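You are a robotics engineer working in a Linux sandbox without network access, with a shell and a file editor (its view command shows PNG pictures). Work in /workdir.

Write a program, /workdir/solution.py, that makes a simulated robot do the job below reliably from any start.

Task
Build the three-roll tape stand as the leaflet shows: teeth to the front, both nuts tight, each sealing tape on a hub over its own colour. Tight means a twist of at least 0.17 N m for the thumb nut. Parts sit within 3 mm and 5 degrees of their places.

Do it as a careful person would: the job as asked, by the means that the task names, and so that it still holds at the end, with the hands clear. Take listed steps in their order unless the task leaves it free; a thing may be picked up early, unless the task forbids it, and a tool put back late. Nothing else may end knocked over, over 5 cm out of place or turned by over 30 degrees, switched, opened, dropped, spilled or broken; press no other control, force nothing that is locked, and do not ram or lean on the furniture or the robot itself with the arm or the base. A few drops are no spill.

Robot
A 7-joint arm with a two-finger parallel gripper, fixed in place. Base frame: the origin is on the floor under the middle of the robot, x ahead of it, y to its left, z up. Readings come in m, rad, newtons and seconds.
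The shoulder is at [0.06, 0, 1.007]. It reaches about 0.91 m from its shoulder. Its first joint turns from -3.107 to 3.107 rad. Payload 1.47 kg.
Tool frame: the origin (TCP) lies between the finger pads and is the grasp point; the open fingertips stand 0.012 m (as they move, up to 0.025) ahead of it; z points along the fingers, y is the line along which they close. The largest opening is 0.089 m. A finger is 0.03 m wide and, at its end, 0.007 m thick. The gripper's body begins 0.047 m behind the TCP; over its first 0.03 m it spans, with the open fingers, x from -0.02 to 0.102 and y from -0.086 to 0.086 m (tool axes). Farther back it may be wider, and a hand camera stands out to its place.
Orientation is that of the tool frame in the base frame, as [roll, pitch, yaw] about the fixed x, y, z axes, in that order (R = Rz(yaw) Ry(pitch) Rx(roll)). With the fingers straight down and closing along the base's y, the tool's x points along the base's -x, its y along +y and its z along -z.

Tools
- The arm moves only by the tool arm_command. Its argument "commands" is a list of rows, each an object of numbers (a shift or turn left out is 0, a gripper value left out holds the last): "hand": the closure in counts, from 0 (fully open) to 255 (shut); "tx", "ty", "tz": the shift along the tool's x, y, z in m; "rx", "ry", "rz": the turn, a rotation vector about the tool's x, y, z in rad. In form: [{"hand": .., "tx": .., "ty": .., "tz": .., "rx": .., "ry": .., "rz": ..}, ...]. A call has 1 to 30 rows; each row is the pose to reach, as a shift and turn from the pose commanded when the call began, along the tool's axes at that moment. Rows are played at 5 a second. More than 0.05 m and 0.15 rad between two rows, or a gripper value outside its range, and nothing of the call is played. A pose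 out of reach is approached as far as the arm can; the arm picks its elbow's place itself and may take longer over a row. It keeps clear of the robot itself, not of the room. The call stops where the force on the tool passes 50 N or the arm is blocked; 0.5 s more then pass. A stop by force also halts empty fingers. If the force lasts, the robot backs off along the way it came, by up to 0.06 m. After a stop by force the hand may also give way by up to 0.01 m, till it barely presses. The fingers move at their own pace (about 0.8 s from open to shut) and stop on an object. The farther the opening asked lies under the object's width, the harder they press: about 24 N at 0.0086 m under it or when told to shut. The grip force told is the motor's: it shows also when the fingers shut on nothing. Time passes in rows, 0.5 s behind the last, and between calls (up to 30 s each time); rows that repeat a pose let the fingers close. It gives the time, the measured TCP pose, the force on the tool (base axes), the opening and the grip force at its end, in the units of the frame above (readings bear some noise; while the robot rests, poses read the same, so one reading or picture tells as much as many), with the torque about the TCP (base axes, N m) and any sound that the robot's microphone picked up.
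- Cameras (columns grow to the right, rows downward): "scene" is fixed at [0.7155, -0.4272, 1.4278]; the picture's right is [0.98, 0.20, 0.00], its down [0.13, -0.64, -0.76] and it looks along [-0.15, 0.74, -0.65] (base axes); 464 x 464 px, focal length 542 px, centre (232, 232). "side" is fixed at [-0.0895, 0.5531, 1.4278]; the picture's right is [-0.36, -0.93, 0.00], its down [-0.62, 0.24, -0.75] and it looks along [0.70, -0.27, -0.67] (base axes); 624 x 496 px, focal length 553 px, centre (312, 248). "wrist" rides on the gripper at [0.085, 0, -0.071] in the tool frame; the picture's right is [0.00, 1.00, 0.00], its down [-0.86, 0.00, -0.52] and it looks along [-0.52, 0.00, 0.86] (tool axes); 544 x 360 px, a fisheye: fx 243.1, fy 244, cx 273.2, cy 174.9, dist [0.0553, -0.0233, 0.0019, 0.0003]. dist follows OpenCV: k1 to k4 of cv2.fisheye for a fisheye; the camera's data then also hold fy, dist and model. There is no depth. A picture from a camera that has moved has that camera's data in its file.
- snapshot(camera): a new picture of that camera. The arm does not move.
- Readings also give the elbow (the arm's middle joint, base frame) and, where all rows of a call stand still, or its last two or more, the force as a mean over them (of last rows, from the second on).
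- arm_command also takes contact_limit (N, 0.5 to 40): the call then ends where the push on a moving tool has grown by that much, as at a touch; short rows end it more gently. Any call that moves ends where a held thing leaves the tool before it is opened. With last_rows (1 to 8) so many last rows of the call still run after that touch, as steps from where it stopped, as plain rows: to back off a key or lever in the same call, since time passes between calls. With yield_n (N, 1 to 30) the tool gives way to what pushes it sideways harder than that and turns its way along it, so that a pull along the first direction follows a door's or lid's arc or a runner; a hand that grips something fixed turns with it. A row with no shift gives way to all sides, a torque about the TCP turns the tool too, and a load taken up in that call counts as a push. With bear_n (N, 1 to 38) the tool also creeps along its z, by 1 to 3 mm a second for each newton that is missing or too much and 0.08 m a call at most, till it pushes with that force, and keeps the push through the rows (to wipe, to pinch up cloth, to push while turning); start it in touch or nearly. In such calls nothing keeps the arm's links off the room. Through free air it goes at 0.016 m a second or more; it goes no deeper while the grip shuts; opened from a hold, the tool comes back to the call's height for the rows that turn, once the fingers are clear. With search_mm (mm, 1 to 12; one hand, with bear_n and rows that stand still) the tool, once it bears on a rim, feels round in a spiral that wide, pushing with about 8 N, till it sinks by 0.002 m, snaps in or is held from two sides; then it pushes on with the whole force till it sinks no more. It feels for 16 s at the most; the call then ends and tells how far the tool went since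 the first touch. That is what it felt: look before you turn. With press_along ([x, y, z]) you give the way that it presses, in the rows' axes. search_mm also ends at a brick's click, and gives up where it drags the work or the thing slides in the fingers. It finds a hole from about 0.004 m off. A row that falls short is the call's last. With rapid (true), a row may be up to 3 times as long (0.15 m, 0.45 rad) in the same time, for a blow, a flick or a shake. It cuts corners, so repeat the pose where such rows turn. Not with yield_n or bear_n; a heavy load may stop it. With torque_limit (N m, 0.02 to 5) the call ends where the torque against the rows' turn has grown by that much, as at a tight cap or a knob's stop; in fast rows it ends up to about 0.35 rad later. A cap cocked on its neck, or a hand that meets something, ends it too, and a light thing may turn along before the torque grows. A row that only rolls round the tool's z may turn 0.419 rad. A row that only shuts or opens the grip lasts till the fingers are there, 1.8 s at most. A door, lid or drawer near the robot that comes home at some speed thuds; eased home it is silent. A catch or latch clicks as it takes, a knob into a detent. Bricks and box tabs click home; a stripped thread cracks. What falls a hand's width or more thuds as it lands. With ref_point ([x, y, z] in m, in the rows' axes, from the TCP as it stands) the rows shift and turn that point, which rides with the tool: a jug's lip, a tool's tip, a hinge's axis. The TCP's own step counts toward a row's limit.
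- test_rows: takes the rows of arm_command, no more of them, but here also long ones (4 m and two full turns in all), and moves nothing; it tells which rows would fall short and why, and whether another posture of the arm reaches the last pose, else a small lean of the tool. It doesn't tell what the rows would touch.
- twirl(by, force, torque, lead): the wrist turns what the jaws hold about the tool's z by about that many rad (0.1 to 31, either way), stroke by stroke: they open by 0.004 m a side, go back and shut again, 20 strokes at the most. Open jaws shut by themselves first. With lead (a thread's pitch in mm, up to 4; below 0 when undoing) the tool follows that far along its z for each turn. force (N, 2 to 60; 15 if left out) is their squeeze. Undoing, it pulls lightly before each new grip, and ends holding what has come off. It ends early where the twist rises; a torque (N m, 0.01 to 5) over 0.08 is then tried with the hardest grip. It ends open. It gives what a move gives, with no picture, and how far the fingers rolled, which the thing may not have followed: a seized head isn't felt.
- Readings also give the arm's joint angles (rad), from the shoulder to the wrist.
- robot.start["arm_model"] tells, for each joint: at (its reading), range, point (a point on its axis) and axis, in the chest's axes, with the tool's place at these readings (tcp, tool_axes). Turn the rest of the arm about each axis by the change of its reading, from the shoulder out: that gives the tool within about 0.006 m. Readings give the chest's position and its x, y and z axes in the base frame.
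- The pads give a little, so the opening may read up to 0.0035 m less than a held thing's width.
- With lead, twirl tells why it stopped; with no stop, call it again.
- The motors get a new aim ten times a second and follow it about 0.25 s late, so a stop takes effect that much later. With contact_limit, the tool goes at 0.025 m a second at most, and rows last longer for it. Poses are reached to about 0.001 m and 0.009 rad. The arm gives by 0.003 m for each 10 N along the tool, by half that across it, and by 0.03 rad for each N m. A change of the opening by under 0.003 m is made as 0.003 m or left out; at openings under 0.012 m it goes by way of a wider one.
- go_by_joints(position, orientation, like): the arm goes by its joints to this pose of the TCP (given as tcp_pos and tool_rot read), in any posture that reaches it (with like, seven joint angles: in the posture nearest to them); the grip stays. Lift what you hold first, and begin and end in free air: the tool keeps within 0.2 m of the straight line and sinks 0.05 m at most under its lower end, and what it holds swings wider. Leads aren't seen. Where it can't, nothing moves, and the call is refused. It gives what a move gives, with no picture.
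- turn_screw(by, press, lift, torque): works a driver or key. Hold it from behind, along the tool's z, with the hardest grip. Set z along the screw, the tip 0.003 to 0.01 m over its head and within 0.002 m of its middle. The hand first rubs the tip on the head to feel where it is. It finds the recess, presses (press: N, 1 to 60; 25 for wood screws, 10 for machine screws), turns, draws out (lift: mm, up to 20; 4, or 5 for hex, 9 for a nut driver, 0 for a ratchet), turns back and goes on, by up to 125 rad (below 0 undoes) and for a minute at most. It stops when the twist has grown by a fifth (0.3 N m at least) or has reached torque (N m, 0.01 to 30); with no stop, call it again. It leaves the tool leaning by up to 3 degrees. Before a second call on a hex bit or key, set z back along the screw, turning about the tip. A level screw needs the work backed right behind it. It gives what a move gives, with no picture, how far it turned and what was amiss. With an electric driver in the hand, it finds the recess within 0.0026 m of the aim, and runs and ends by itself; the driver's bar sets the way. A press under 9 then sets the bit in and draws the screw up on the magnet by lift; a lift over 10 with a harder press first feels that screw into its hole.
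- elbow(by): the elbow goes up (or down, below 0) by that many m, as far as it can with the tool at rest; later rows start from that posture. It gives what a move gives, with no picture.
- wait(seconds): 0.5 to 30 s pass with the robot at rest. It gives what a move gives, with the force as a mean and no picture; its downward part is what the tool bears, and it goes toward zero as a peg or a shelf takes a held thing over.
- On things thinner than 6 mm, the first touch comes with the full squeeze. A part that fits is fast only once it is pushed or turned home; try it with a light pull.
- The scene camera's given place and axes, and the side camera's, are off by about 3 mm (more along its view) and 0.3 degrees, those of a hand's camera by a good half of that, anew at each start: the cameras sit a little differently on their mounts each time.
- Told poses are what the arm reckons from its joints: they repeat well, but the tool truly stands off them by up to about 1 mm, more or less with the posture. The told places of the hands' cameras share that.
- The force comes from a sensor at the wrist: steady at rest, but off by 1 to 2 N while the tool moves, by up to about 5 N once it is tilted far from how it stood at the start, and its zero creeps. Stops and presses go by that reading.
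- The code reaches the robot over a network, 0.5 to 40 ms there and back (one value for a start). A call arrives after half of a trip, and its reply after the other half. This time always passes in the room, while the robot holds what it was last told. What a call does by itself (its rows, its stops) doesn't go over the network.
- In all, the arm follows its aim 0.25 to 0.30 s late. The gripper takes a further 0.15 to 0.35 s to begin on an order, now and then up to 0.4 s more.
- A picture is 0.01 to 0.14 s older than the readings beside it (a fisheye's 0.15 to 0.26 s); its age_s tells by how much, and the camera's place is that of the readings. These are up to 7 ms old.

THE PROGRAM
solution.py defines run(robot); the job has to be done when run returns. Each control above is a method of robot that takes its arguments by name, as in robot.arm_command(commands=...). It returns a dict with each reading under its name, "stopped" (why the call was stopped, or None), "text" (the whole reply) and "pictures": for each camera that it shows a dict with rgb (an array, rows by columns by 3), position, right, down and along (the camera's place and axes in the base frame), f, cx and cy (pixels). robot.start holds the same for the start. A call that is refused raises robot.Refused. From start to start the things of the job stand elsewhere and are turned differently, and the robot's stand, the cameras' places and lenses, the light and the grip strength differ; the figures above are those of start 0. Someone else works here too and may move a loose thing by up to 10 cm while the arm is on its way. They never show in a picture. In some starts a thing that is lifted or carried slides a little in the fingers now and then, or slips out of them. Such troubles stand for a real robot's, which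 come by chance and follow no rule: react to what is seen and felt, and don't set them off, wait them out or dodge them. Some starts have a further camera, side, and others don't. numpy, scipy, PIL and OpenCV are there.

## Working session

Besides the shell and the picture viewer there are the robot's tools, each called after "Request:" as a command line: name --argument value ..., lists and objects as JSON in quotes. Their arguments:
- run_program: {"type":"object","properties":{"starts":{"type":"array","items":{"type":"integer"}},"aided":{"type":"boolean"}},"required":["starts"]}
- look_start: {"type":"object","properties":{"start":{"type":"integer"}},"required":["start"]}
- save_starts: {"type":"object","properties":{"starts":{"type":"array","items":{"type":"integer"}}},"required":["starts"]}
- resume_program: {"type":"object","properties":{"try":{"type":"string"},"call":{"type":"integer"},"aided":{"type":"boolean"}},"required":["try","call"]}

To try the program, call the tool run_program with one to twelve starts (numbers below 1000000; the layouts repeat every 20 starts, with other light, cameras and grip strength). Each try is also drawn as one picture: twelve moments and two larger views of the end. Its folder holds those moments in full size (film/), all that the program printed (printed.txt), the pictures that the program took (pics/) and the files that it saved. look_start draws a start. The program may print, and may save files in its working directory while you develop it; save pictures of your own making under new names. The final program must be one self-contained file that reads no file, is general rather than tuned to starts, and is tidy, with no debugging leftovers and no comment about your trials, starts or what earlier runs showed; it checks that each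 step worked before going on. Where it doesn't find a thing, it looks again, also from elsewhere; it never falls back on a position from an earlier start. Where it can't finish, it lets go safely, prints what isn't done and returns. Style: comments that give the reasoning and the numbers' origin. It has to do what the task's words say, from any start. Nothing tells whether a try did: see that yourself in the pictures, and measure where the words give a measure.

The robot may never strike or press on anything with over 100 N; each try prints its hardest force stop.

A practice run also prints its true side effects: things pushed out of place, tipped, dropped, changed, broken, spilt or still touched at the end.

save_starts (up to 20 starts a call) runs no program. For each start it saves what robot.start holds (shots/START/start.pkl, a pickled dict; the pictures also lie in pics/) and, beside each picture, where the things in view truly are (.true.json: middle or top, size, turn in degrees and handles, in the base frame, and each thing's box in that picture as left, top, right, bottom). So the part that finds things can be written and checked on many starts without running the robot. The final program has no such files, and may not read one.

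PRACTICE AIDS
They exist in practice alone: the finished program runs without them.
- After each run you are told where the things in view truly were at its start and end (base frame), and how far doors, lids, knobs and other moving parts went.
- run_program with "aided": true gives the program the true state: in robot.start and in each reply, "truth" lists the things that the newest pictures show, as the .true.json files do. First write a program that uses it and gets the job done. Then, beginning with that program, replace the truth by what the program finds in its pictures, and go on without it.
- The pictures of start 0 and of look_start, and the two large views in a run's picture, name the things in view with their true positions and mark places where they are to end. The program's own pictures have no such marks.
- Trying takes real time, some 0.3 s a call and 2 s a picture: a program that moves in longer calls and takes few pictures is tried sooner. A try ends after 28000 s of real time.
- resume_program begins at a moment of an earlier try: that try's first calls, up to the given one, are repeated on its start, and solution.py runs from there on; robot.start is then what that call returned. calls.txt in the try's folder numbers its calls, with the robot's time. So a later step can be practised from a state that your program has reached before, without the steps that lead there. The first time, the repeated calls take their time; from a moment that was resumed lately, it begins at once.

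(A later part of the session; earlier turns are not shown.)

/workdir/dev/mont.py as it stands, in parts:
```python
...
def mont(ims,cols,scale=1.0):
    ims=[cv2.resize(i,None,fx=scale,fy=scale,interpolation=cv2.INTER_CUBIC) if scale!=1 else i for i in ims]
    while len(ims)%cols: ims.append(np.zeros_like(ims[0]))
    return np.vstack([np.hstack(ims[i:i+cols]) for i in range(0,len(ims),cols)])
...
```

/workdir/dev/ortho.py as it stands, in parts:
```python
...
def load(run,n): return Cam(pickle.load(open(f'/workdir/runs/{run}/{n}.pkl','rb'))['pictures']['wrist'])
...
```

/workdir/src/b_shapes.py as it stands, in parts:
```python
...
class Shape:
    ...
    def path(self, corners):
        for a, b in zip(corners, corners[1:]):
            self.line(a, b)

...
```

View /workdir/v/a.png

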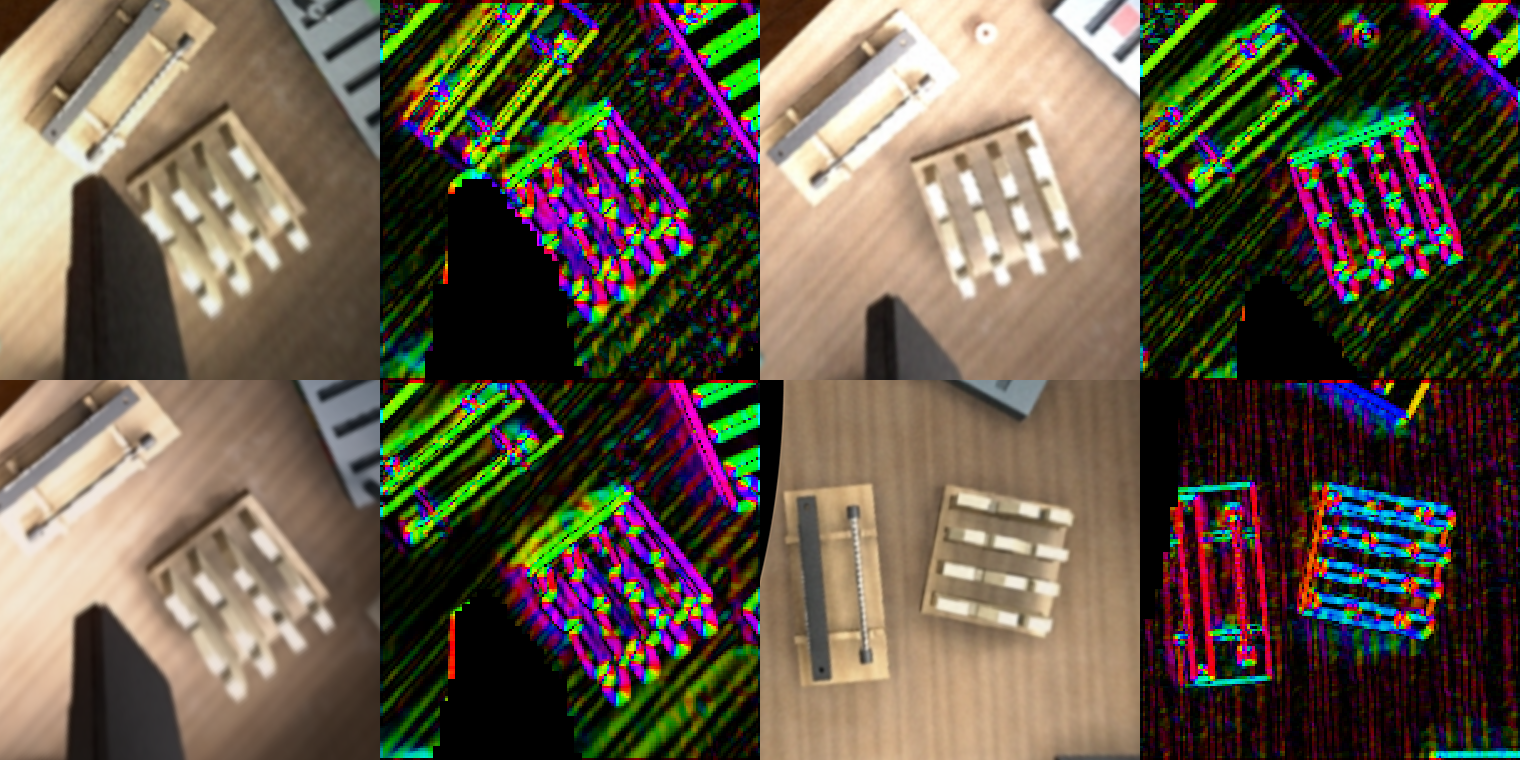

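```bash
cd /workdir && ls -la . src dev v runs && cat dev/build.sh && cat src/a_head.py src/b_shapes.py
```

```text
.:
total 40
drwxr-xr-x  9 agent agent 4096 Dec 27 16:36 .
drwxr-xr-x 22 root  root  4096 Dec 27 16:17 ..
drwxr-xr-x  3 agent agent 4096 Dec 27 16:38 dev
drwxr-xr-x  2 agent agent 4096 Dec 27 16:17 pics
drwxr-xr-x 11 agent agent 4096 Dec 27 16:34 runs
drwxr-xr-x 22 agent agent 4096 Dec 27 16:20 shots
-rw-r--r--  1 agent agent 1295 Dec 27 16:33 solution.py
drwxr-xr-x  2 agent agent 4096 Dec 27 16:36 src
drwxr-xr-x  3 agent agent 4096 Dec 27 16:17 start0
drwxr-xr-x  2 agent agent 4096 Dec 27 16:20 v

dev:
total 84
drwxr-xr-x 3 agent agent  4096 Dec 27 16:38 .
drwxr-xr-x 9 agent agent  4096 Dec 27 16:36 ..
drwxr-xr-x 2 agent agent  4096 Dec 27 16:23 __pycache__
-rwxr-xr-x 1 agent agent    58 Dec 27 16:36 build.sh
-rw-r--r-- 1 agent agent  1600 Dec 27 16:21 cam.py
-rw-r--r-- 1 agent agent  1601 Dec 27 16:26 m1.py
-rw-r--r-- 1 agent agent   823 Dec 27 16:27 m2.py
-rw-r--r-- 1 agent agent  3880 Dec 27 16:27 m3.py
-rw-r--r-- 1 agent agent 20586 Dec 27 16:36 main.py
-rw-r--r-- 1 agent agent  4747 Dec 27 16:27 meas.py
-rw-r--r-- 1 agent agent   564 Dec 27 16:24 mont.py
-rw-r--r-- 1 agent agent  1905 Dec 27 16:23 mv.py
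-rw-r--r-- 1 agent agent   710 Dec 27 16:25 ortho.py
-rw-r--r-- 1 agent agent  1374 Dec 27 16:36 t1.py
-rw-r--r-- 1 agent agent   763 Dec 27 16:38 t2.py

runs:
total 44
drwxr-xr-x 11 agent agent 4096 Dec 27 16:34 .
drwxr-xr-x  9 agent agent 4096 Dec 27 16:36 ..
drwxr-xr-x  3 agent agent 4096 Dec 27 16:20 002_start3
drwxr-xr-x  4 agent agent 4096 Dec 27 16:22 003_start3
drwxr-xr-x  4 agent agent 4096 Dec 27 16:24 004_start3
drwxr-xr-x  4 agent agent 4096 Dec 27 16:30 005_start3
drwxr-xr-x  4 agent agent 4096 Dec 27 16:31 006_start3
drwxr-xr-x  4 agent agent 4096 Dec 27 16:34 007_start13
drwxr-xr-x  4 agent agent 4096 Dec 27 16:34 007_start18
drwxr-xr-x  4 agent agent 4096 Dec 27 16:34 007_start4
drwxr-xr-x  4 agent agent 4096 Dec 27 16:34 007_start9

src:
total 36
drwxr-xr-x 2 agent agent 4096 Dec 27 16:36 .
drwxr-xr-x 9 agent agent 4096 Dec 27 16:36 ..
-rw-r--r-- 1 agent agent 1717 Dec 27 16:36 a_head.py
-rw-r--r-- 1 agent agent 9347 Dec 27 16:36 b_shapes.py
-rw-r--r-- 1 agent agent 9522 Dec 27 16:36 c_vision.py

v:
total 7464
drwxr-xr-x 2 agent agent    4096 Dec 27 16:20 .
drwxr-xr-x 9 agent agent    4096 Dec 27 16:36 ..
-rw-r--r-- 1 agent agent 1503130 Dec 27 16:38 a.png
-rw-r--r-- 1 agent agent  972288 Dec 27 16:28 b.png
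-rw-r--r-- 1 agent agent 3078222 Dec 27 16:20 scenes_a.png
-rw-r--r-- 1 agent agent 2075529 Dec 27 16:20 scenes_b.png
#!/bin/bash
cd /workdir; cat src/[a-z]_*.py > dev/main.py
"""Builds the three-roll tape stand: plates, guide rod, tear bar, nuts, rolls on hubs.

All parts are found with the wrist camera by matching edge models of them, since sunlight
can bleach their colours. Lengths are in mm throughout; only class Arm speaks metres.
A pose is a 4 x 4 matrix in the robot's base frame.
"""
import itertools

import cv2
import numpy as np
from scipy.optimize import least_squares
from scipy.spatial import ConvexHull
from scipy.spatial.transform import Rotation

X, Y, Z = np.eye(3)
DEG = np.pi / 180


class Trouble(Exception):
    """A step did not work out."""


# ---------------------------------------------------------------- poses

def shift(x=0.0, y=0.0, z=0.0):
    pose = np.eye(4)
    pose[:3, 3] = x, y, z
    return pose


def turn(axis, angle):
    pose = np.eye(4)
    pose[:3, :3] = Rotation.from_rotvec(np.asarray(axis) * angle).as_matrix()
    return pose


def nudge(step):
    """The pose for a shift and a rotation vector, six numbers in all."""
    return shift(*step[:3]) @ turn(step[3:], 1.0)


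def gap(a, b):
    """Shift and rotation vector from pose a to pose b, along a's axes."""
    rel = inv(a) @ b
    return np.r_[rel[:3, 3], Rotation.from_matrix(rel[:3, :3]).as_rotvec()]


def inv(pose):
    return np.linalg.inv(pose)


def place(pose, points):
    return np.asarray(points, float) @ pose[:3, :3].T + pose[:3, 3]


def heading(pose):
    return np.arctan2(pose[1, 0], pose[0, 0])


def apart(a, b):
    """Level distance between two poses."""
    return np.linalg.norm(a[:2, 3] - b[:2, 3])


def unit(v):
    return v / (np.linalg.norm(v, axis=-1, keepdims=True) + 1e-12)


DOWN = turn(X, np.pi)  # fingers straight down, the camera's side toward +x


# ---------------------------------------------------------------- models of the parts

class Shape:
    """A part as sampled edges, to match in pictures, and convex solids, which hide and collide."""

    def __init__(self, name, step=4.0):
        self.name, self.step = name, step
        self.points, self.tangents = np.zeros((0, 3)), np.zeros((0, 3))
        self.barrels, self.solids = [], []
        self.corners = np.zeros((0, 3))

    def line(self, a, b):
        a, b = np.array(a, float), np.array(b, float)
        n = max(1, round(np.linalg.norm(b - a) / self.step))
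        self.points = np.vstack([self.points, a + np.outer((np.arange(n) + 0.5) / n, b - a)])
        self.tangents = np.vstack([self.tangents, np.tile(unit(b - a), (n, 1))])

    def path(self, corners):
        for a, b in zip(corners, corners[1:]):
            self.line(a, b)

    def rectangle(self, x, y, z, wide, deep):
        self.path([(x + i * wide / 2, y + j * deep / 2, z)
                   for i, j in ((1, 1), (1, -1), (-1, -1), (-1, 1), (1, 1))])

    @staticmethod
    def spokes(axis, n):
        u = unit(np.cross(axis, Y))
        angles = np.arange(n) * 2 * np.pi / n
        return np.outer(np.cos(angles), u) + np.outer(np.sin(angles), np.cross(axis, u))

    def ring(self, centre, radius, axis=Z):
        spokes = self.spokes(axis, max(10, round(2 * np.pi * radius / self.step)))
        self.points = np.vstack([self.points, centre + radius * spokes])
        self.tangents = np.vstack([self.tangents, np.cross(axis, spokes)])

    def solid(self, corners):
        self.corners = np.vstack([self.corners, corners])
        self.solids.append(np.unique(ConvexHull(corners).equations.round(6), axis=0))

    def block(self, xs, ys, zs):
        self.solid(list(itertools.product(xs, ys, zs)))

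    def barrel(self, a, b, radius, outlined=True):
        a, b = np.array(a, float), np.array(b, float)
        rim = radius * self.spokes(unit(b - a), 16)
        self.solid(np.vstack([a + rim, b + rim]))
        if outlined:
            self.barrels.append((a, b, radius))

    def hides(self, eye, points):
        """Which points a solid hides from the eye. Solids shrink by 0.3 mm to spare their own edges."""
        hidden = np.zeros(len(points), bool)
        for planes in self.solids:
            room = -(planes[:, :3] @ eye + planes[:, 3] + 0.3)
            rate = (points - eye) @ planes[:, :3].T
            cross = room / np.where(rate == 0, 1e-9, rate)
            enter = np.where(rate < 0, cross, 0).max(1).clip(0)
            hidden |= enter < np.where(rate >= 0, cross, 1).min(1).clip(max=1)
        return hidden

    def clearance(self, points):
        """About how far the nearest of the points stays outside the solids."""
        return min((points @ planes[:, :3].T + planes[:, 3]).max(1).min() for planes in self.solids)

    def outline(self, eye):
        """Points and tangents of the edges and barrel contours that the eye sees."""
        points, tangents = [self.points], [self.tangents]
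        for a, b, radius in self.barrels:
            along = unit(b - a)
            out = eye - a - along * ((eye - a) @ along)
            lean = min(radius / (np.linalg.norm(out) + 1e-9), 1.0)
            n = max(1, round(np.linalg.norm(b - a) / self.step))
            for side in (-1, 1):
                rim = lean * unit(out) + side * np.sqrt(1 - lean ** 2) * np.cross(along, unit(out))
                points.append(a + radius * rim + np.outer((np.arange(n) + 0.5) / n, b - a))
                tangents.append(np.tile(along, (n, 1)))
        points, tangents = np.vstack(points), np.vstack(tangents)
        seen = ~self.hides(eye, points)
        return points[seen], tangents[seen]


# Sizes were measured on the kit. The base's axes: x to the right, y to the back, z up from the desk.
BASE_TOP, SLOT_FLOOR, POST_TOP, STUD_TOP = 23.0, 13.0, 57.0, 79.0
SLOTS = (-63.0, -21.0, 21.0, 63.0)
BAYS = (-42.0, 0.0, 42.0)
STUD_X, STUD_Y = 88.0, -50.0
ROD_Y, ROD_Z = -22.0, SLOT_FLOOR + 38.0      # the rod's axis in the plates' front notches
AXLE_Y, AXLE_Z = 24.0, SLOT_FLOOR + 45.5     # a hub's axis in their rear notches


def base_shape():
    s = Shape("base", 5.0)
    s.rectangle(0, 0, BASE_TOP, 208, 144)
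    s.block((-104, 104), (-72, 72), (0, BASE_TOP))
    for x in SLOTS:
        s.rectangle(x, 0, BASE_TOP, 13, 121.3)
    s.step = 3.0
    for x in BAYS:
        s.rectangle(x, AXLE_Y, BASE_TOP, 24, 30)
    for x in (-STUD_X, STUD_X):
        s.barrel((x, STUD_Y, BASE_TOP), (x, STUD_Y, POST_TOP), 8)
        s.ring((x, STUD_Y, POST_TOP), 8)
        s.barrel((x, STUD_Y, POST_TOP), (x, STUD_Y, STUD_TOP), 3, outlined=False)
    return s


def plate_shape():
    """Origin in the middle of the lower edge, axes as the base's once the plate stands in it."""
    s = Shape("cheek plate", 3.0)
    front = [(-60, 44), (-29, 44), (-26.4, 40), (-26.4, 34)]
    middle = [(-17.6, 34), (-17.6, 41), (0, 56), (18, 56), (20.5, 52), (20.5, 42.5)]
    rear = [(27.5, 42.5), (27.5, 52), (30, 56), (48, 56), (60, 40)]
    profile = [(-60, 10)] + front + middle + rear + [(60, 10)]
    for x in (-6, 6):
        s.path([(x, y, z) for y, z in profile])
    for y, z in profile[1:-1]:
        s.line((-6, y, z), (6, y, z))
    for piece in (front, middle, rear, [(-60, 34), (60, 34)], [(20, 42.5), (28, 42.5)]):
        s.solid([(x, y, h) for x in (-6, 6) for y, z in piece for h in (0, z)])
    return s


def rod_shape():
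    """Origin in the middle, x along it. The chromed shaft mirrors the room, so the caps count most."""
    s = Shape("guide rod", 2.0)
    for side in (-1, 1):
        s.barrel(side * 71 * X, side * 85 * X, 7)
        s.ring(side * 71 * X, 7, X)
        s.ring(side * 85 * X, 7, X)
    s.barrel(-71 * X, 71 * X, 4, outlined=False)
    s.step = 6.0
    for side in (-1, 1):
        s.line((-68, side * 4.1, 0), (68, side * 4.1, 0))
    return s


def bar_shape():
    """Origin in the middle of the underside, x along it, the toothed blade along the -y edge."""
    s = Shape("tear bar", 4.0)
    s.line((-100, 10, 8), (100, 10, 8))
    s.line((-73, -9.5, 14), (73, -9.5, 14))
    s.rectangle(0, 0, 0, 200, 20)
    s.step = 2.0
    for side in (-1, 1):
        s.path([(side * 75, -10, 8), (side * 100, -10, 8), (side * 100, 10, 8)])
        s.ring((side * STUD_X, 0, 8), 3.2)
    s.block((-100, 100), (-10, 10), (0, 8))
    s.block((-73, 73), (-10, -9), (0, 14))
    return s


def nut_shape():
    """Origin in the middle of the underside."""
    s = Shape("thumb nut", 2.0)
    s.barrel(0 * Z, 14 * Z, 11.8)
    s.ring(14 * Z, 11.8)
    s.ring(14 * Z, 3)
    s.ring(0 * Z, 11.8)
    return s


def hub_shape():
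    """Origin on the axis under the flange, z toward the flange's side."""
    s = Shape("roll hub", 2.0)
    s.ring(1.5 * Z, 15.5)
    s.barrel(0 * Z, 1.5 * Z, 15.5, outlined=False)
    s.barrel(-24 * Z, 0 * Z, 12)
    s.ring(-24 * Z, 12)
    s.barrel(-32 * Z, 8 * Z, 3, outlined=False)
    return s


def tape_shape():
    """Origin in the middle of the upper face, where a hub's flange comes to lie."""
    s = Shape("sealing tape", 3.0)
    s.barrel(-24 * Z, 0 * Z, 29)
    s.ring(-24 * Z, 29)
    s.ring(0 * Z, 29)
    s.ring(0 * Z, 12.8)
    return s


def rack_shape():
    """The board with all four plates, by the edges that are alike whichever way round they stand."""
    s = Shape("plate rack", 4.0)
    s.rectangle(0, 0, 14, 144, 140)
    for x in (-54, -18, 18, 54):
        s.rectangle(x, 0, 55, 12, 108)
    return s


def leaflet_shape():
    """Origin in the middle of the lower edge; the sheet leans back by 30 degrees toward +y."""
    s = Shape("leaflet", 6.0)
    up = np.array([0, np.sin(30 * DEG), np.cos(30 * DEG)])
    left, right = -209 * X, 209 * X
    s.path([left, right, right + 304 * up, left + 304 * up, left])
    s.solid([end + lift for end in (left, right) for lift in (0 * up, 304 * up, 152 * Y)])
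    return s


def tip_reach(width):
    """How far the fingertips stand ahead of the TCP: they swing on links 55 mm long (12 to 25 mm)."""
    return np.sqrt(55 ** 2 - (width / 2 - 9) ** 2) - 29.8


def pads_shape(width):
    """The edges of the two finger pads that face the wrist camera, in the tool frame."""
    s = Shape("pads", 1.5)
    tip, half = tip_reach(width) - 1.5, 14.6
    for side in (-1, 1):
        inner, outer = side * width / 2, side * (width / 2 + 7)
        s.line((-half, inner, tip - 32), (-half, inner, tip - 3))
        s.line((-half + 3, inner, tip), (half - 3, inner, tip))
        s.line((half, outer, tip - 3), (half, outer, tip - 15))
    return s


def fingers_shape(width):
    """Pads, brackets and links, a little oversize, as far as they hide things from the camera."""
    s = Shape("fingers")
    tip, half = tip_reach(width), width / 2
    for side in (-1, 1):
        s.block((-16.5, 16.5), (side * (half - 0.8), side * (half + 8.5)), (tip - 42, tip + 0.5))
        s.block((-12, 12), (side * half, side * (half + 15)), (tip - 50, tip - 13))
        s.solid([(x, side * y, z) for x in (-18, 18)
                 for y, z in ((half, tip - 38), (half + 19, tip - 38), (half + 45, tip - 62), (0, -70), (70, -70))])
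    return s


BASE, PLATE, ROD, BAR = base_shape(), plate_shape(), rod_shape(), bar_shape()
NUT, HUB, TAPE, RACK, LEAFLET = nut_shape(), hub_shape(), tape_shape(), rack_shape(), leaflet_shape()
```

```bash
cd /workdir && cat src/c_vision.py && cat dev/t1.py && cat dev/mv.py && cat solution.py
```

```text
# ---------------------------------------------------------------- seeing

class View:
    """A wrist picture. `mount` corrects the camera's told pose and is shared by all views."""

    def __init__(self, picture, tool, width, mount):
        self.rgb = picture["rgb"]
        self.smooth = cv2.GaussianBlur(self.rgb.astype(np.float32), (0, 0), 0.7)
        self.tool, self.width, self.mount = tool, width, mount
        self.fingers = fingers_shape(width)
        self.told = shift(*1000 * np.asarray(picture["position"]))
        axes = np.column_stack([picture["right"], picture["down"], picture["along"]])
        self.told[:3, :3] = Rotation.from_matrix(axes).as_matrix()
        self.focal = np.array([picture["f"], picture["fy"]])
        self.centre = np.array([picture["cx"], picture["cy"]])
        self.dist = np.r_[np.asarray(picture["dist"])[::-1], 1.0]

    @property
    def camera(self):
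        return self.told @ self.mount

    def project(self, points, camera=None):
        """Pixels of points, by OpenCV's fisheye model."""
        local = place(inv(self.camera if camera is None else camera), points)
        radius = np.hypot(local[..., 0], local[..., 1]) + 1e-9
        angle = np.arctan2(radius, local[..., 2]).clip(max=1.5)
        scale = angle * np.polyval(self.dist, angle ** 2) / radius
        return self.centre + self.focal * local[..., :2] * scale[..., None]

    def in_frame(self, pixels):
        """Inside the lens's circle and above the gripper's body, which fills the last 45 rows."""
        rows = pixels[..., 1]
        return ((np.linalg.norm(pixels - self.centre, axis=-1) < 1.05 * self.focal[0])
                & (rows > 4) & (rows < len(self.rgb) - 48))

    def sees(self, points, others=()):
        """Which points are in the frame and hidden neither by the fingers nor by other parts."""
        seen = self.in_frame(self.project(points))
        for shape, pose in [(self.fingers, self.tool), *others]:
            back = inv(pose)
            seen[seen] = ~shape.hides(place(back, self.camera[:3, 3]), place(back, points[seen]))
        return seen

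    def sample(self, pixels):
        pixels = pixels.astype(np.float32)
        return cv2.remap(self.smooth, pixels[..., 0], pixels[..., 1], cv2.INTER_CUBIC)

    def match(self, shape, pose, reach, others=()):
        """Looks across each visible model edge, `reach` pixels each way, for an edge in the picture.

        Returns the model points, the normals and pixels of what was found, and weights from 0 to 1.
        """
        points, tangents = shape.outline(place(inv(pose), self.camera[:3, 3]))
        if shape.name != "pads":
            seen = self.sees(place(pose, points), others)
            points, tangents = points[seen], tangents[seen]
        if not len(points):
            return points, np.zeros((0, 2)), np.zeros((0, 2)), np.zeros(0)
        pixels = self.project(place(pose, points))
        along = unit(self.project(place(pose, points + 0.1 * tangents)) - pixels)
        normals = along[:, ::-1] * (1, -1)
        offsets = np.arange(-reach - 1, reach + 1.01, 0.25)
        across = pixels[:, None] + normals[:, None] * offsets[:, None]
        strips = [self.sample(across + k * along[:, None]) for k in (-1.2, 0, 1.2)]
        profile = np.mean(strips, 0)
        level = profile.mean(2)[:, 2:-2] + 25
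        slope = np.linalg.norm(profile[:, 4:] - profile[:, :-4], axis=2)
        # An edge that merely crosses the model's changes the picture along it as well.
        drift = np.linalg.norm(strips[2] - strips[0], axis=2)[:, 2:-2] / 2.4
        contrast = (slope - drift).clip(0) / level
        weight = (contrast ** 2 / (contrast ** 2 + 0.045 ** 2))[:, 1:-1]
        peak = (slope[:, 1:-1] >= slope[:, 2:]) & (slope[:, 1:-1] >= slope[:, :-2])
        offsets = offsets[3:-3]
        merit = peak * weight * (0.6 + contrast[:, 1:-1].clip(max=0.4)) * np.exp(-(offsets / reach) ** 2)
        i, best = np.arange(len(points)), merit.argmax(1)
        a, b, c = slope[i, best], slope[i, best + 1], slope[i, best + 2]
        found = offsets[best] + 0.125 * ((a - c) / np.minimum(a - 2 * b + c, -1e-6)).clip(-1, 1)
        return points, normals, pixels + normals * found[:, None], (peak * weight)[i, best]

    def misses(self, pose, matches, camera=None):
        """How many pixels the matched model points lie beside their edges."""
        points, normals, found, _ = matches
        return ((self.project(place(pose, points), camera) - found) * normals).sum(1)

    def edge_map(self, centre, height, half, cell):
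        """Edge directions (as doubled angles) on a level plane, and the weight of each cell."""
        ticks = np.arange(-half, half + 1) * cell
        xs, ys = np.meshgrid(centre[0] + ticks, centre[1] + ticks)
        points = np.dstack([xs, ys, np.full_like(xs, height)])
        tone = np.log(self.sample(self.project(points)).clip(0) + 25)
        dx, dy = (cv2.Sobel(tone, cv2.CV_32F, *order, scale=0.125) for order in ((1, 0), (0, 1)))
        doubled = np.dstack([(dx * dx - dy * dy).sum(2), 2 * (dx * dy).sum(2)])
        sight = points - self.camera[:3, 3]
        footprint = np.linalg.norm(sight, axis=2) / self.focal[0]
        faint = 0.06 * np.minimum(cell / footprint, 1.5)
        edges = doubled / ((dx * dx + dy * dy).sum(2) + faint ** 2)[..., None]
        coarse = points[::3, ::3]
        seen = self.sees(coarse.reshape(-1, 3)).reshape(coarse.shape[:2]).astype(np.uint8)
        seen = cv2.resize(cv2.erode(seen, np.ones((2, 2))), xs.shape, interpolation=cv2.INTER_NEAREST)
        # Near and steep views show a level edge best.
        return edges, seen * (unit(sight)[..., 2] / footprint) ** 2


def search(views, shape, rest, centre, radius, yaws, cell, count):
    """The likeliest poses of a part within `radius` of `centre`: `rest`, turned by a yaw and shifted.

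    The level edges that show from above are correlated with the pictures, each at its own height.
    """
    points, tangents = shape.outline(place(inv(rest), (0, 0, 1e5)))
    points, tangents = place(rest, points), tangents @ rest[:3, :3].T
    level = abs(tangents[:, 2]) < 0.3
    points, tangents = points[level], tangents[level]
    size = int(np.linalg.norm(points[:, :2], axis=1).max() / cell) + 2
    span = int(radius / cell)
    layers = []
    storeys = np.round((points[:, 2] - points[:, 2].max()) / (2 * cell))
    for storey in np.unique(storeys):
        chosen = storeys == storey
        maps = [view.edge_map(centre, points[chosen, 2].mean(), span + size, cell) for view in views]
        total = sum(weight for _, weight in maps) + 1e-9
        edges = sum(edges * weight[..., None] for edges, weight in maps) / total[..., None]
        layers.append((chosen, cv2.GaussianBlur(edges.astype(np.float32), (0, 0), 0.6)))
    best = np.full((2 * span + 1,) * 2, -1.0)
    best_yaw = np.zeros_like(best)
    for yaw in yaws:
        cells = np.round(place(turn(Z, yaw), points)[:, :2] / cell).astype(int) + size
        doubled = 2 * (np.arctan2(tangents[:, 1], tangents[:, 0]) + yaw)
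        wanted = -np.column_stack([np.cos(doubled), np.sin(doubled)]) / len(points)
        score = 0
        for chosen, edges in layers:
            template = np.zeros((2 * size + 1, 2 * size + 1, 2), np.float32)
            np.add.at(template, (cells[chosen, 1], cells[chosen, 0]), wanted[chosen])
            score = score + cv2.matchTemplate(edges, template, cv2.TM_CCORR)
        best_yaw[score > best] = yaw
        best = np.maximum(best, score)
    peaks = np.argwhere(best == cv2.dilate(best, np.ones((7, 7))))
    peaks = peaks[np.argsort(-best[tuple(peaks.T)])[:count]]
    return [shift(*(centre[:2] + cell * (peak[::-1] - span))) @ turn(Z, best_yaw[tuple(peak)]) @ rest
            for peak in peaks]


def refine(views, shape, pose, spread, others=(), reaches=(4, 2.5, 1.5, 1.5), axes=None):
    """Fits a pose to the edges in the views.

    `spread` says how far the given pose may be off (mm and rad, 0 for not at all) along and about
    the axes of the pose `axes`; these are the base frame's, at the part's origin, if left out.
    Returns the pose and its support: the share of the visible edges that the pictures bear out.
    """
    axes = shift(*pose[:3, 3]) if axes is None else axes
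    spread = np.asarray(spread, float)
    free = np.eye(6)[spread > 0] * spread
    amounts, support = np.zeros(len(free)), 0.0

    def moved(by):
        return axes @ nudge(by @ free) @ inv(axes) @ pose

    for reach in reaches:
        matches = [view.match(shape, moved(amounts), reach, others) for view in views]
        weights = np.concatenate([m[3] for m in matches])
        if len(weights) < 15:
            return pose, 0.0

        def misses(by):
            return np.concatenate([view.misses(moved(by), m) for view, m in zip(views, matches)])

        now = misses(amounts)
        slopes = np.column_stack([(misses(amounts + 1e-3 * e) - now) / 1e-3 for e in np.eye(len(free))])
        step = np.zeros(len(free))
        for _ in range(6):
            # Cauchy weights; neighbouring samples err alike, so each counts as good to a pixel.
            trust = weights / (1 + ((now + slopes @ step) / (0.3 * reach)) ** 2)
            step = -np.linalg.solve(slopes.T @ (slopes * trust[:, None]) + np.eye(len(free)),
                                    slopes.T @ (now * trust) + amounts)
        amounts = amounts + step
        support = np.mean(weights * np.exp(-((now + slopes @ step) / 0.9) ** 2))
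    return moved(amounts), support

from main import *
import pickle,time
def view(f,mount=np.eye(4)):
    d=pickle.load(open(f,'rb'));s=d['state'];T=shift(*1000*np.array(s['tcp_pos']));T[:3,:3]=Rotation.from_euler('xyz',s['tool_rot']).as_matrix()
    return View(d['pictures']['wrist'],T,s['width']*1000,mount)
if __name__=='__main__':
  for s in (4,13,9,18):
    V=[view(f'../runs/007_start{s}/survey{i}.pkl') for i in range(3)];T=pickle.load(open(f'../runs/007_start{s}/truth.pkl','rb'))
    c=np.array([500.,100]);rad=500
    for sh,name,z,yaws,n in ((BASE,'tape stand base',0,np.arange(0,360,4),3),(RACK,'cheek plate',0,np.arange(0,180,4),3),(BAR,'tear bar',16,np.arange(0,360,3),3),(ROD,'guide rod',20,np.arange(0,180,3),4),(NUT,'thumb nut',0,[0],8),(HUB,'roll hub',38,[0],8),(TAPE,'sealing tape',49,[0],6),(LEAFLET,'',0,np.arange(0,360,2),3)):
        t0=time.time();C=search(V,sh,shift(z=730+z),c,rad,np.array(yaws)*DEG,2.5,n);o=[]
        tr=np.array([t['centre'][:2] for t in T if t['name']==name])*1000
        if sh is RACK: tr=tr.mean(0)[None]
        for p in C:
            p,q=refine(V,sh,p,[5,5,1,0,0,.05],reaches=(2.5,1.5,1.5))
            o.append('%.2f/%.0f'%(q,np.linalg.norm(tr-p[:2,3],axis=1).min()) if len(tr) else '%.2f %s %.0f'%(q,p[:2,3].round(),heading(p)/DEG))
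            if sh is BASE and len(o)==1:c=p[:2,3];rad=450
        print(s,sh.name,' '.join(o),'%.1fs'%(time.time()-t0))
import numpy as np, pickle
from scipy.spatial.transform import Rotation as Rot
def Rz(a): return Rot.from_euler('z',a).as_matrix()
def down(yaw,tilt=0.0):
    """tool x (camera side) along yaw; tilt turns about tool y"""
    R=np.array([[np.cos(yaw),np.sin(yaw),0],[np.sin(yaw),-np.cos(yaw),0],[0,0,-1.]])
    return R@Rot.from_euler('y',tilt).as_matrix()
class Arm:
    def __init__(s,robot):
        s.r=robot; s.up(robot.start); s.n=0
    def up(s,d):
        s.d=d; s.p=np.array(d['tcp_pos']); s.R=Rot.from_euler('xyz',d['tool_rot']).as_matrix(); return d
    def rows(s,p,R,step=0.04,astep=0.14,hand=None):
        dp=s.R.T@(np.array(p)-s.p); rv=Rot.from_matrix(s.R.T@R).as_rotvec()
        n=max(1,int(np.ceil(max(np.linalg.norm(dp)/step,np.linalg.norm(rv)/astep))))
        out=[]
        for i in range(1,n+1):
            a=dp*i/n;b=rv*i/n
            row=dict(tx=a[0],ty=a[1],tz=a[2],rx=b[0],ry=b[1],rz=b[2]); row={k:float(v) for k,v in row.items()}
            if hand is not None: row['hand']=hand
            out.append(row)
        return out
    def go(s,p,R=None,step=0.04,hand=None,**kw):
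        if R is None:R=s.R
        while True:
            rows=s.rows(p,R,step,hand=hand)
            d=s.up(s.r.arm_command(commands=rows[:30],**kw))
            if len(rows)<=30 or d['stopped']:break
        if d["stopped"] or np.linalg.norm(s.p-p)>0.003: print("go",np.round(p,4),"->",s.p,d["stopped"],d["ft_force"],d["t"],d["joint angles"])
        return d
    def hand(s,c):
        d=s.up(s.r.arm_command(commands=[{'hand':c}]));print('hand',c,d['width'],d['grasp_force'],d['t'],d['ft_force']);return d
    def snap(s,name,cam='wrist'):
        d=s.r.snapshot(camera=cam); pickle.dump(d,open(f'{name}.pkl','wb')); return d
CAM=np.array([0.085,0,-0.071]); ALONG=np.array([-0.52,0,0.855])
def look_pose(target,dist,yaw,tilt):
    R=down(yaw,tilt); return np.array(target)-R@(CAM+ALONG*dist),R
import sys,os
sys.path.insert(0,'/workdir/dev')
from mv import *
def run(robot):
    a=Arm(robot); T={}
    def snap(name):
        a.up(robot.arm_command(commands=[{'tx':0}])); d=robot.snapshot(camera='wrist'); d['state']=a.d; pickle.dump(d,open(name+'.pkl','wb'))
        for t in d['truth']: T[t['name'],tuple(t['centre'])]=t
    for t in robot.start['truth']: T[t['name'],tuple(t['centre'])]=t
    for i,az in enumerate(np.radians([-35,10,55])):
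        a.go([.06+.43*np.cos(az),.43*np.sin(az),1.08],down(az+np.pi,0.15)); snap(f'survey{i}')
    pickle.dump(list(T.values()),open('truth.pkl','wb'))
    def near(yaw,c,sym):
        az=np.arctan2(c[1],c[0]-.06); want=az+np.pi+1.0
        return want+(yaw-want+sym/2)%sym-sym/2
    for n,off,sym in (('cheek plate',90,np.pi),('guide rod',0,np.pi),('tear bar',0,np.pi),('thumb nut',0,.1),('tape stand base',90,np.pi),('roll hub',0,.1),('sealing tape',0,.1)):
        t=[t for t in T.values() if t['name']==n][0]; c=t['centre']; R=down(near(np.radians(t['yaw']+off),c,sym))
        a.go([c[0],c[1],t['foot_top_z'][1]+.085],R); snap(n.split()[-1]+'0')
        a.go([c[0],c[1],t['foot_top_z'][1]+.035],R); snap(n.split()[-1]+'1')
        a.go([c[0],c[1],.9],R)
    r=robot.test_rows(commands=[{'rz':1.5},{'rz':3.0},{'rz':3.0,'tx':0.8}]); print(r)
```

View /workdir/start0/pics/000_scene.png

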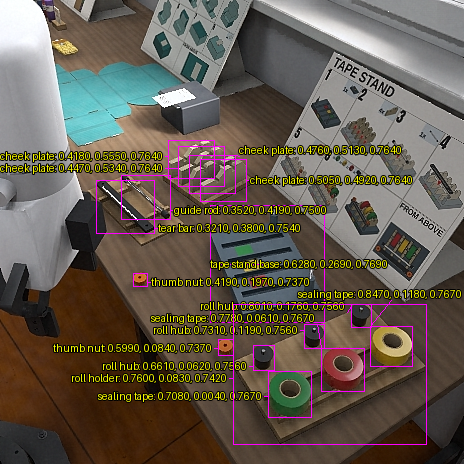

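```bash
cd /workdir/dev && cat mont.py ortho.py t2.py && python3 -c "
import pickle,json,numpy as np
d=pickle.load(open('../shots/0/start.pkl','rb'))
print(d.keys()); print(json.dumps(d['arm_model']))
for t in json.load(open([__import__('glob').glob('../shots/0/**/*scene*.true.json',recursive=True)][0][0])): print(t)
" | cut -c1-1500 | head -40; ls ../shots/0 ../shots/0/*
```

```text
import sys,pickle,cv2,numpy as np
def mont(ims,cols,scale=1.0):
    ims=[cv2.resize(i,None,fx=scale,fy=scale,interpolation=cv2.INTER_CUBIC) if scale!=1 else i for i in ims]
    while len(ims)%cols: ims.append(np.zeros_like(ims[0]))
    return np.vstack([np.hstack(ims[i:i+cols]) for i in range(0,len(ims),cols)])
if __name__=='__main__':
    d=sys.argv[1]; cols=int(sys.argv[2]); sc=float(sys.argv[3])
    ims=[pickle.load(open(f'{d}/{n}.pkl','rb'))['pictures']['wrist']['rgb'][:300,40:504,::-1] for n in sys.argv[4:]]
    cv2.imwrite('v/a.png',mont(ims,cols,sc))
import sys;sys.path.insert(0,'/workdir/dev')
from cam import *
import pickle
from mont import mont
def load(run,n): return Cam(pickle.load(open(f'/workdir/runs/{run}/{n}.pkl','rb'))['pictures']['wrist'])
def grid(im,res,step=0.01):
    im=np.ascontiguousarray(im[:,:,::-1]);h,w=im.shape[:2]
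    for k in range(-30,31):
        x=int(round(w/2+k*step/res));y=int(round(h/2-k*step/res))
        for j in range(-30,31):
            yy=int(round(h/2-j*step/res))
            if 0<=x<w and 0<=yy<h: cv2.circle(im,(x,yy),1 if (k or j) else 3,(0,255,255) if k%5 or j%5 else (255,0,255),-1)
    return im
def axes(deg):
    a=np.radians(deg);return np.array([np.cos(a),np.sin(a),0]),np.array([-np.sin(a),np.cos(a),0])
from t1 import *
from mont import mont
ims=[]
for s,i in ((4,2),(13,2),(9,2),(18,1)):
    v=view(f'../runs/007_start{s}/survey{i}.pkl');T=pickle.load(open(f'../runs/007_start{s}/truth.pkl','rb'))
    c=np.array([t['centre'][:2] for t in T if t['name'] in('cheek plate','guide rod','tear bar')]).mean(0)*1000
    t=np.arange(-190,190);xs,ys=np.meshgrid(c[0]+t,c[1]+t);P=np.dstack([xs,ys,0*xs+780])
    ims.append(v.sample(v.project(P)).clip(0,255).astype(np.uint8)[:,:,::-1])
    e,w=v.edge_map(c,780,76,2.5);h=np.dstack([(np.arctan2(e[...,1],e[...,0])%(2*np.pi))*90/np.pi,255+0*w,255*np.hypot(e[...,0],e[...,1])*(w>0)]).astype(np.uint8)
    ims.append(cv2.resize(cv2.cvtColor(h,cv2.COLOR_HSV2BGR),(380,380),interpolation=0))
cv2.imwrite('../v/a.png',mont(ims,4))
dict_keys(['stopped', 'text', 't', 'tcp_pos', 'tool_rot', 'ft_force', 'wrist_torque', 'width', 'grasp_force', 'joint angles', 'elbow', 'chest position', 'chest axes', 'pictures', 'arm_model'])
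{"at": [-1.7092, -0.87703, 1.11928, 2.13052, 0.76515, 1.5139, 2.29877], "range": [[-3.05433, 3.05433], [-2.02458, 2.05949], [-3.05433, 3.05433], [-0.05236, 3.15905], [-3.05433, 3.05433], [-1.65806, 3.10669], [-3.05433, 3.05433]], "point": [[0.06, 0.0, 0.0], [0.06, 0.0, 0.0], [0.0911, 0.2231, 0.1874], [0.1358, 0.2021, 0.205], [0.4061, -0.0191, 0.2418], [0.4061, -0.0191, 0.2418], [0.4569, -0.0758, 0.1449]], "axis": [[0.0, 0.0, 1.0], [0.9904, -0.1379, 0.0], [0.106, 0.7615, 0.6395], [0.5115, 0.5098, -0.6918], [0.6663, -0.7437, -0.0554], [0.7448, 0.6673, -0.0003], [0.0009, -0.0014, -1.0]], "slides": [false, false, false, false, false, false, false], "tcp": [0.457, -0.076, -0.0049], "tool_axes": [[-1.0, -0.0027, -0.0008], [-0.0027, 1.0, -0.0014], [0.0009, -0.0014, -1.0]]}
time_s
things
../shots/0/start.pkl

../shots/0:
pics
start.pkl

../shots/0/pics:
000_scene.json
000_scene.png
000_scene.true.json
000_side.json
000_side.png
000_side.true.json
000_wrist.json
000_wrist.png
000_wrist.true.json
```

```bash
cd /workdir && ls runs/003_start3 runs/004_start3 && python3 -c "
import json
for t in json.load(open('shots/0/pics/000_scene.true.json'))['things']: print(t)
" | cut -c1-330
```

```text
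runs/003_start3:
calls.txt
film
film.png
hand0.pkl
hand100.pkl
hand150.pkl
hand200.pkl
hand220.pkl
hand230.pkl
hand240.pkl
hand255.pkl
hand50.pkl
leaf0.pkl
leaf1.pkl
leaf2.pkl
leaf3.pkl
leaf4.pkl
leaf5.pkl
leaf6.pkl
leaf7.pkl
pics
printed.txt
s0.pkl
solution.py

runs/004_start3:
bar0.pkl
bar1.pkl
bar2.pkl
bar3.pkl
barT0.pkl
barT1.pkl
barT2.pkl
barT3.pkl
base0.pkl
base1.pkl
base2.pkl
base3.pkl
baseT0.pkl
baseT1.pkl
baseT2.pkl
baseT3.pkl
calls.txt
film
film.png
hub0.pkl
hub1.pkl
hub2.pkl
hub3.pkl
hubS0.pkl
hubS1.pkl
hubS2.pkl
hubS3.pkl
nut0.pkl
nut1.pkl
nut2.pkl
nut3.pkl
pics
plate0.pkl
plate1.pkl
plate2.pkl
plate3.pkl
plateS0.pkl
plateS1.pkl
plateS3.pkl
printed.txt
solution.py
{'name': 'tape stand base', 'centre': [0.628, 0.269, 0.769], 'size': [0.208, 0.144, 0.079], 'yaw': 118.0, 'tilt': 0, 'foot_top_z': [0.73, 0.809], 'box': [210, 205, 324, 322]}
{'name': 'cheek plate', 'centre': [0.418, 0.555, 0.764], 'size': [0.012, 0.12, 0.056], 'yaw': -36.0, 'tilt': 0, 'foot_top_z': [0.736, 0.792], 'box': [168, 140, 214, 178]}
{'name': 'cheek plate', 'centre': [0.447, 0.534, 0.764], 'size': [0.012, 0.12, 0.056], 'yaw': -36.0, 'tilt': 0, 'foot_top_z': [0.736, 0.792], 'box': [178, 146, 224, 186]}
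{'name': 'cheek plate', 'centre': [0.476, 0.513, 0.764], 'size': [0.012, 0.12, 0.056], 'yaw': 144.0, 'tilt': 0, 'foot_top_z': [0.736, 0.792], 'box': [189, 155, 235, 193]}
{'name': 'cheek plate', 'centre': [0.505, 0.492, 0.764], 'size': [0.012, 0.12, 0.056], 'yaw': -36.0, 'tilt': 0, 'foot_top_z': [0.736, 0.792], 'box': [200, 159, 246, 201]}
{'name': 'sealing tape', 'centre': [0.778, 0.061, 0.767], 'size': [0.058, 0.058, 0.024], 'yaw': -51.0, 'tilt': 0, 'foot_top_z': [0.755, 0.779], 'box': [321, 348, 364, 391]}
{'name': 'roll hub', 'centre': [0.661, 0.062, 0.756], 'size': [0.031, 0.031, 0.04], 'yaw': -51.0, 'tilt': 0, 'foot_top_z': [0.736, 0.776], 'box': [253, 345, 274, 370]}
{'name': 'sealing tape', 'centre': [0.847, 0.118, 0.767], 'size': [0.058, 0.058, 0.024], 'yaw': -51.0, 'tilt': 0, 'foot_top_z': [0.755, 0.779], 'box': [370, 326, 412, 366]}
{'name': 'roll hub', 'centre': [0.731, 0.119, 0.756], 'size': [0.031, 0.031, 0.04], 'yaw': -51.0, 'tilt': 0, 'foot_top_z': [0.736, 0.776], 'box': [304, 324, 324, 348]}
{'name': 'sealing tape', 'centre': [0.708, 0.004, 0.767], 'size': [0.058, 0.058, 0.024], 'yaw': -51.0, 'tilt': 0, 'foot_top_z': [0.755, 0.779], 'box': [268, 371, 311, 417]}
{'name': 'roll hub', 'centre': [0.801, 0.176, 0.756], 'size': [0.031, 0.031, 0.04], 'yaw': -51.0, 'tilt': 0, 'foot_top_z': [0.736, 0.776], 'box': [351, 304, 371, 327]}
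{'name': 'guide rod', 'centre': [0.352, 0.419, 0.75], 'size': [0.17, 0.014, 0.014], 'yaw': -39.0, 'tilt': 9, 'foot_top_z': [0.742, 0.758], 'box': [121, 175, 170, 219]}
{'name': 'tear bar', 'centre': [0.321, 0.38, 0.754], 'size': [0.2, 0.02, 0.015], 'yaw': -39.0, 'tilt': 0, 'foot_top_z': [0.746, 0.761], 'box': [96, 180, 154, 233]}
{'name': 'thumb nut', 'centre': [0.419, 0.197, 0.737], 'size': [0.024, 0.024, 0.014], 'yaw': -133.0, 'tilt': 0, 'foot_top_z': [0.73, 0.744], 'box': [133, 273, 147, 286]}
{'name': 'thumb nut', 'centre': [0.599, 0.084, 0.737], 'size': [0.024, 0.024, 0.014], 'yaw': -1.0, 'tilt': 0, 'foot_top_z': [0.73, 0.744], 'box': [218, 339, 233, 355]}
{'name': 'roll holder', 'centre': [0.76, 0.083, 0.742], 'size': [0.14, 0.256, 0.025], 'yaw': -51.0, 'tilt': 0, 'foot_top_z': [0.73, 0.755], 'box': [233, 304, 426, 444]}
```

```bash
cd /workdir && python3 - <<'E'
import pickle,cv2,glob,numpy as np
fs=sorted(glob.glob('runs/003_start3/leaf*.pkl'));print(fs)
ims=[]
for f in fs[:4]:
    d=pickle.load(open(f,'rb'));ims.append(d['pictures']['wrist']['rgb'][:,:,::-1])
import sys;sys.path.insert(0,'dev')
from mont import mont
cv2.imwrite('v/a.png',mont(ims,2,1.6))
E
```

```text
['runs/003_start3/leaf0.pkl', 'runs/003_start3/leaf1.pkl', 'runs/003_start3/leaf2.pkl', 'runs/003_start3/leaf3.pkl', 'runs/003_start3/leaf4.pkl', 'runs/003_start3/leaf5.pkl', 'runs/003_start3/leaf6.pkl', 'runs/003_start3/leaf7.pkl']
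```

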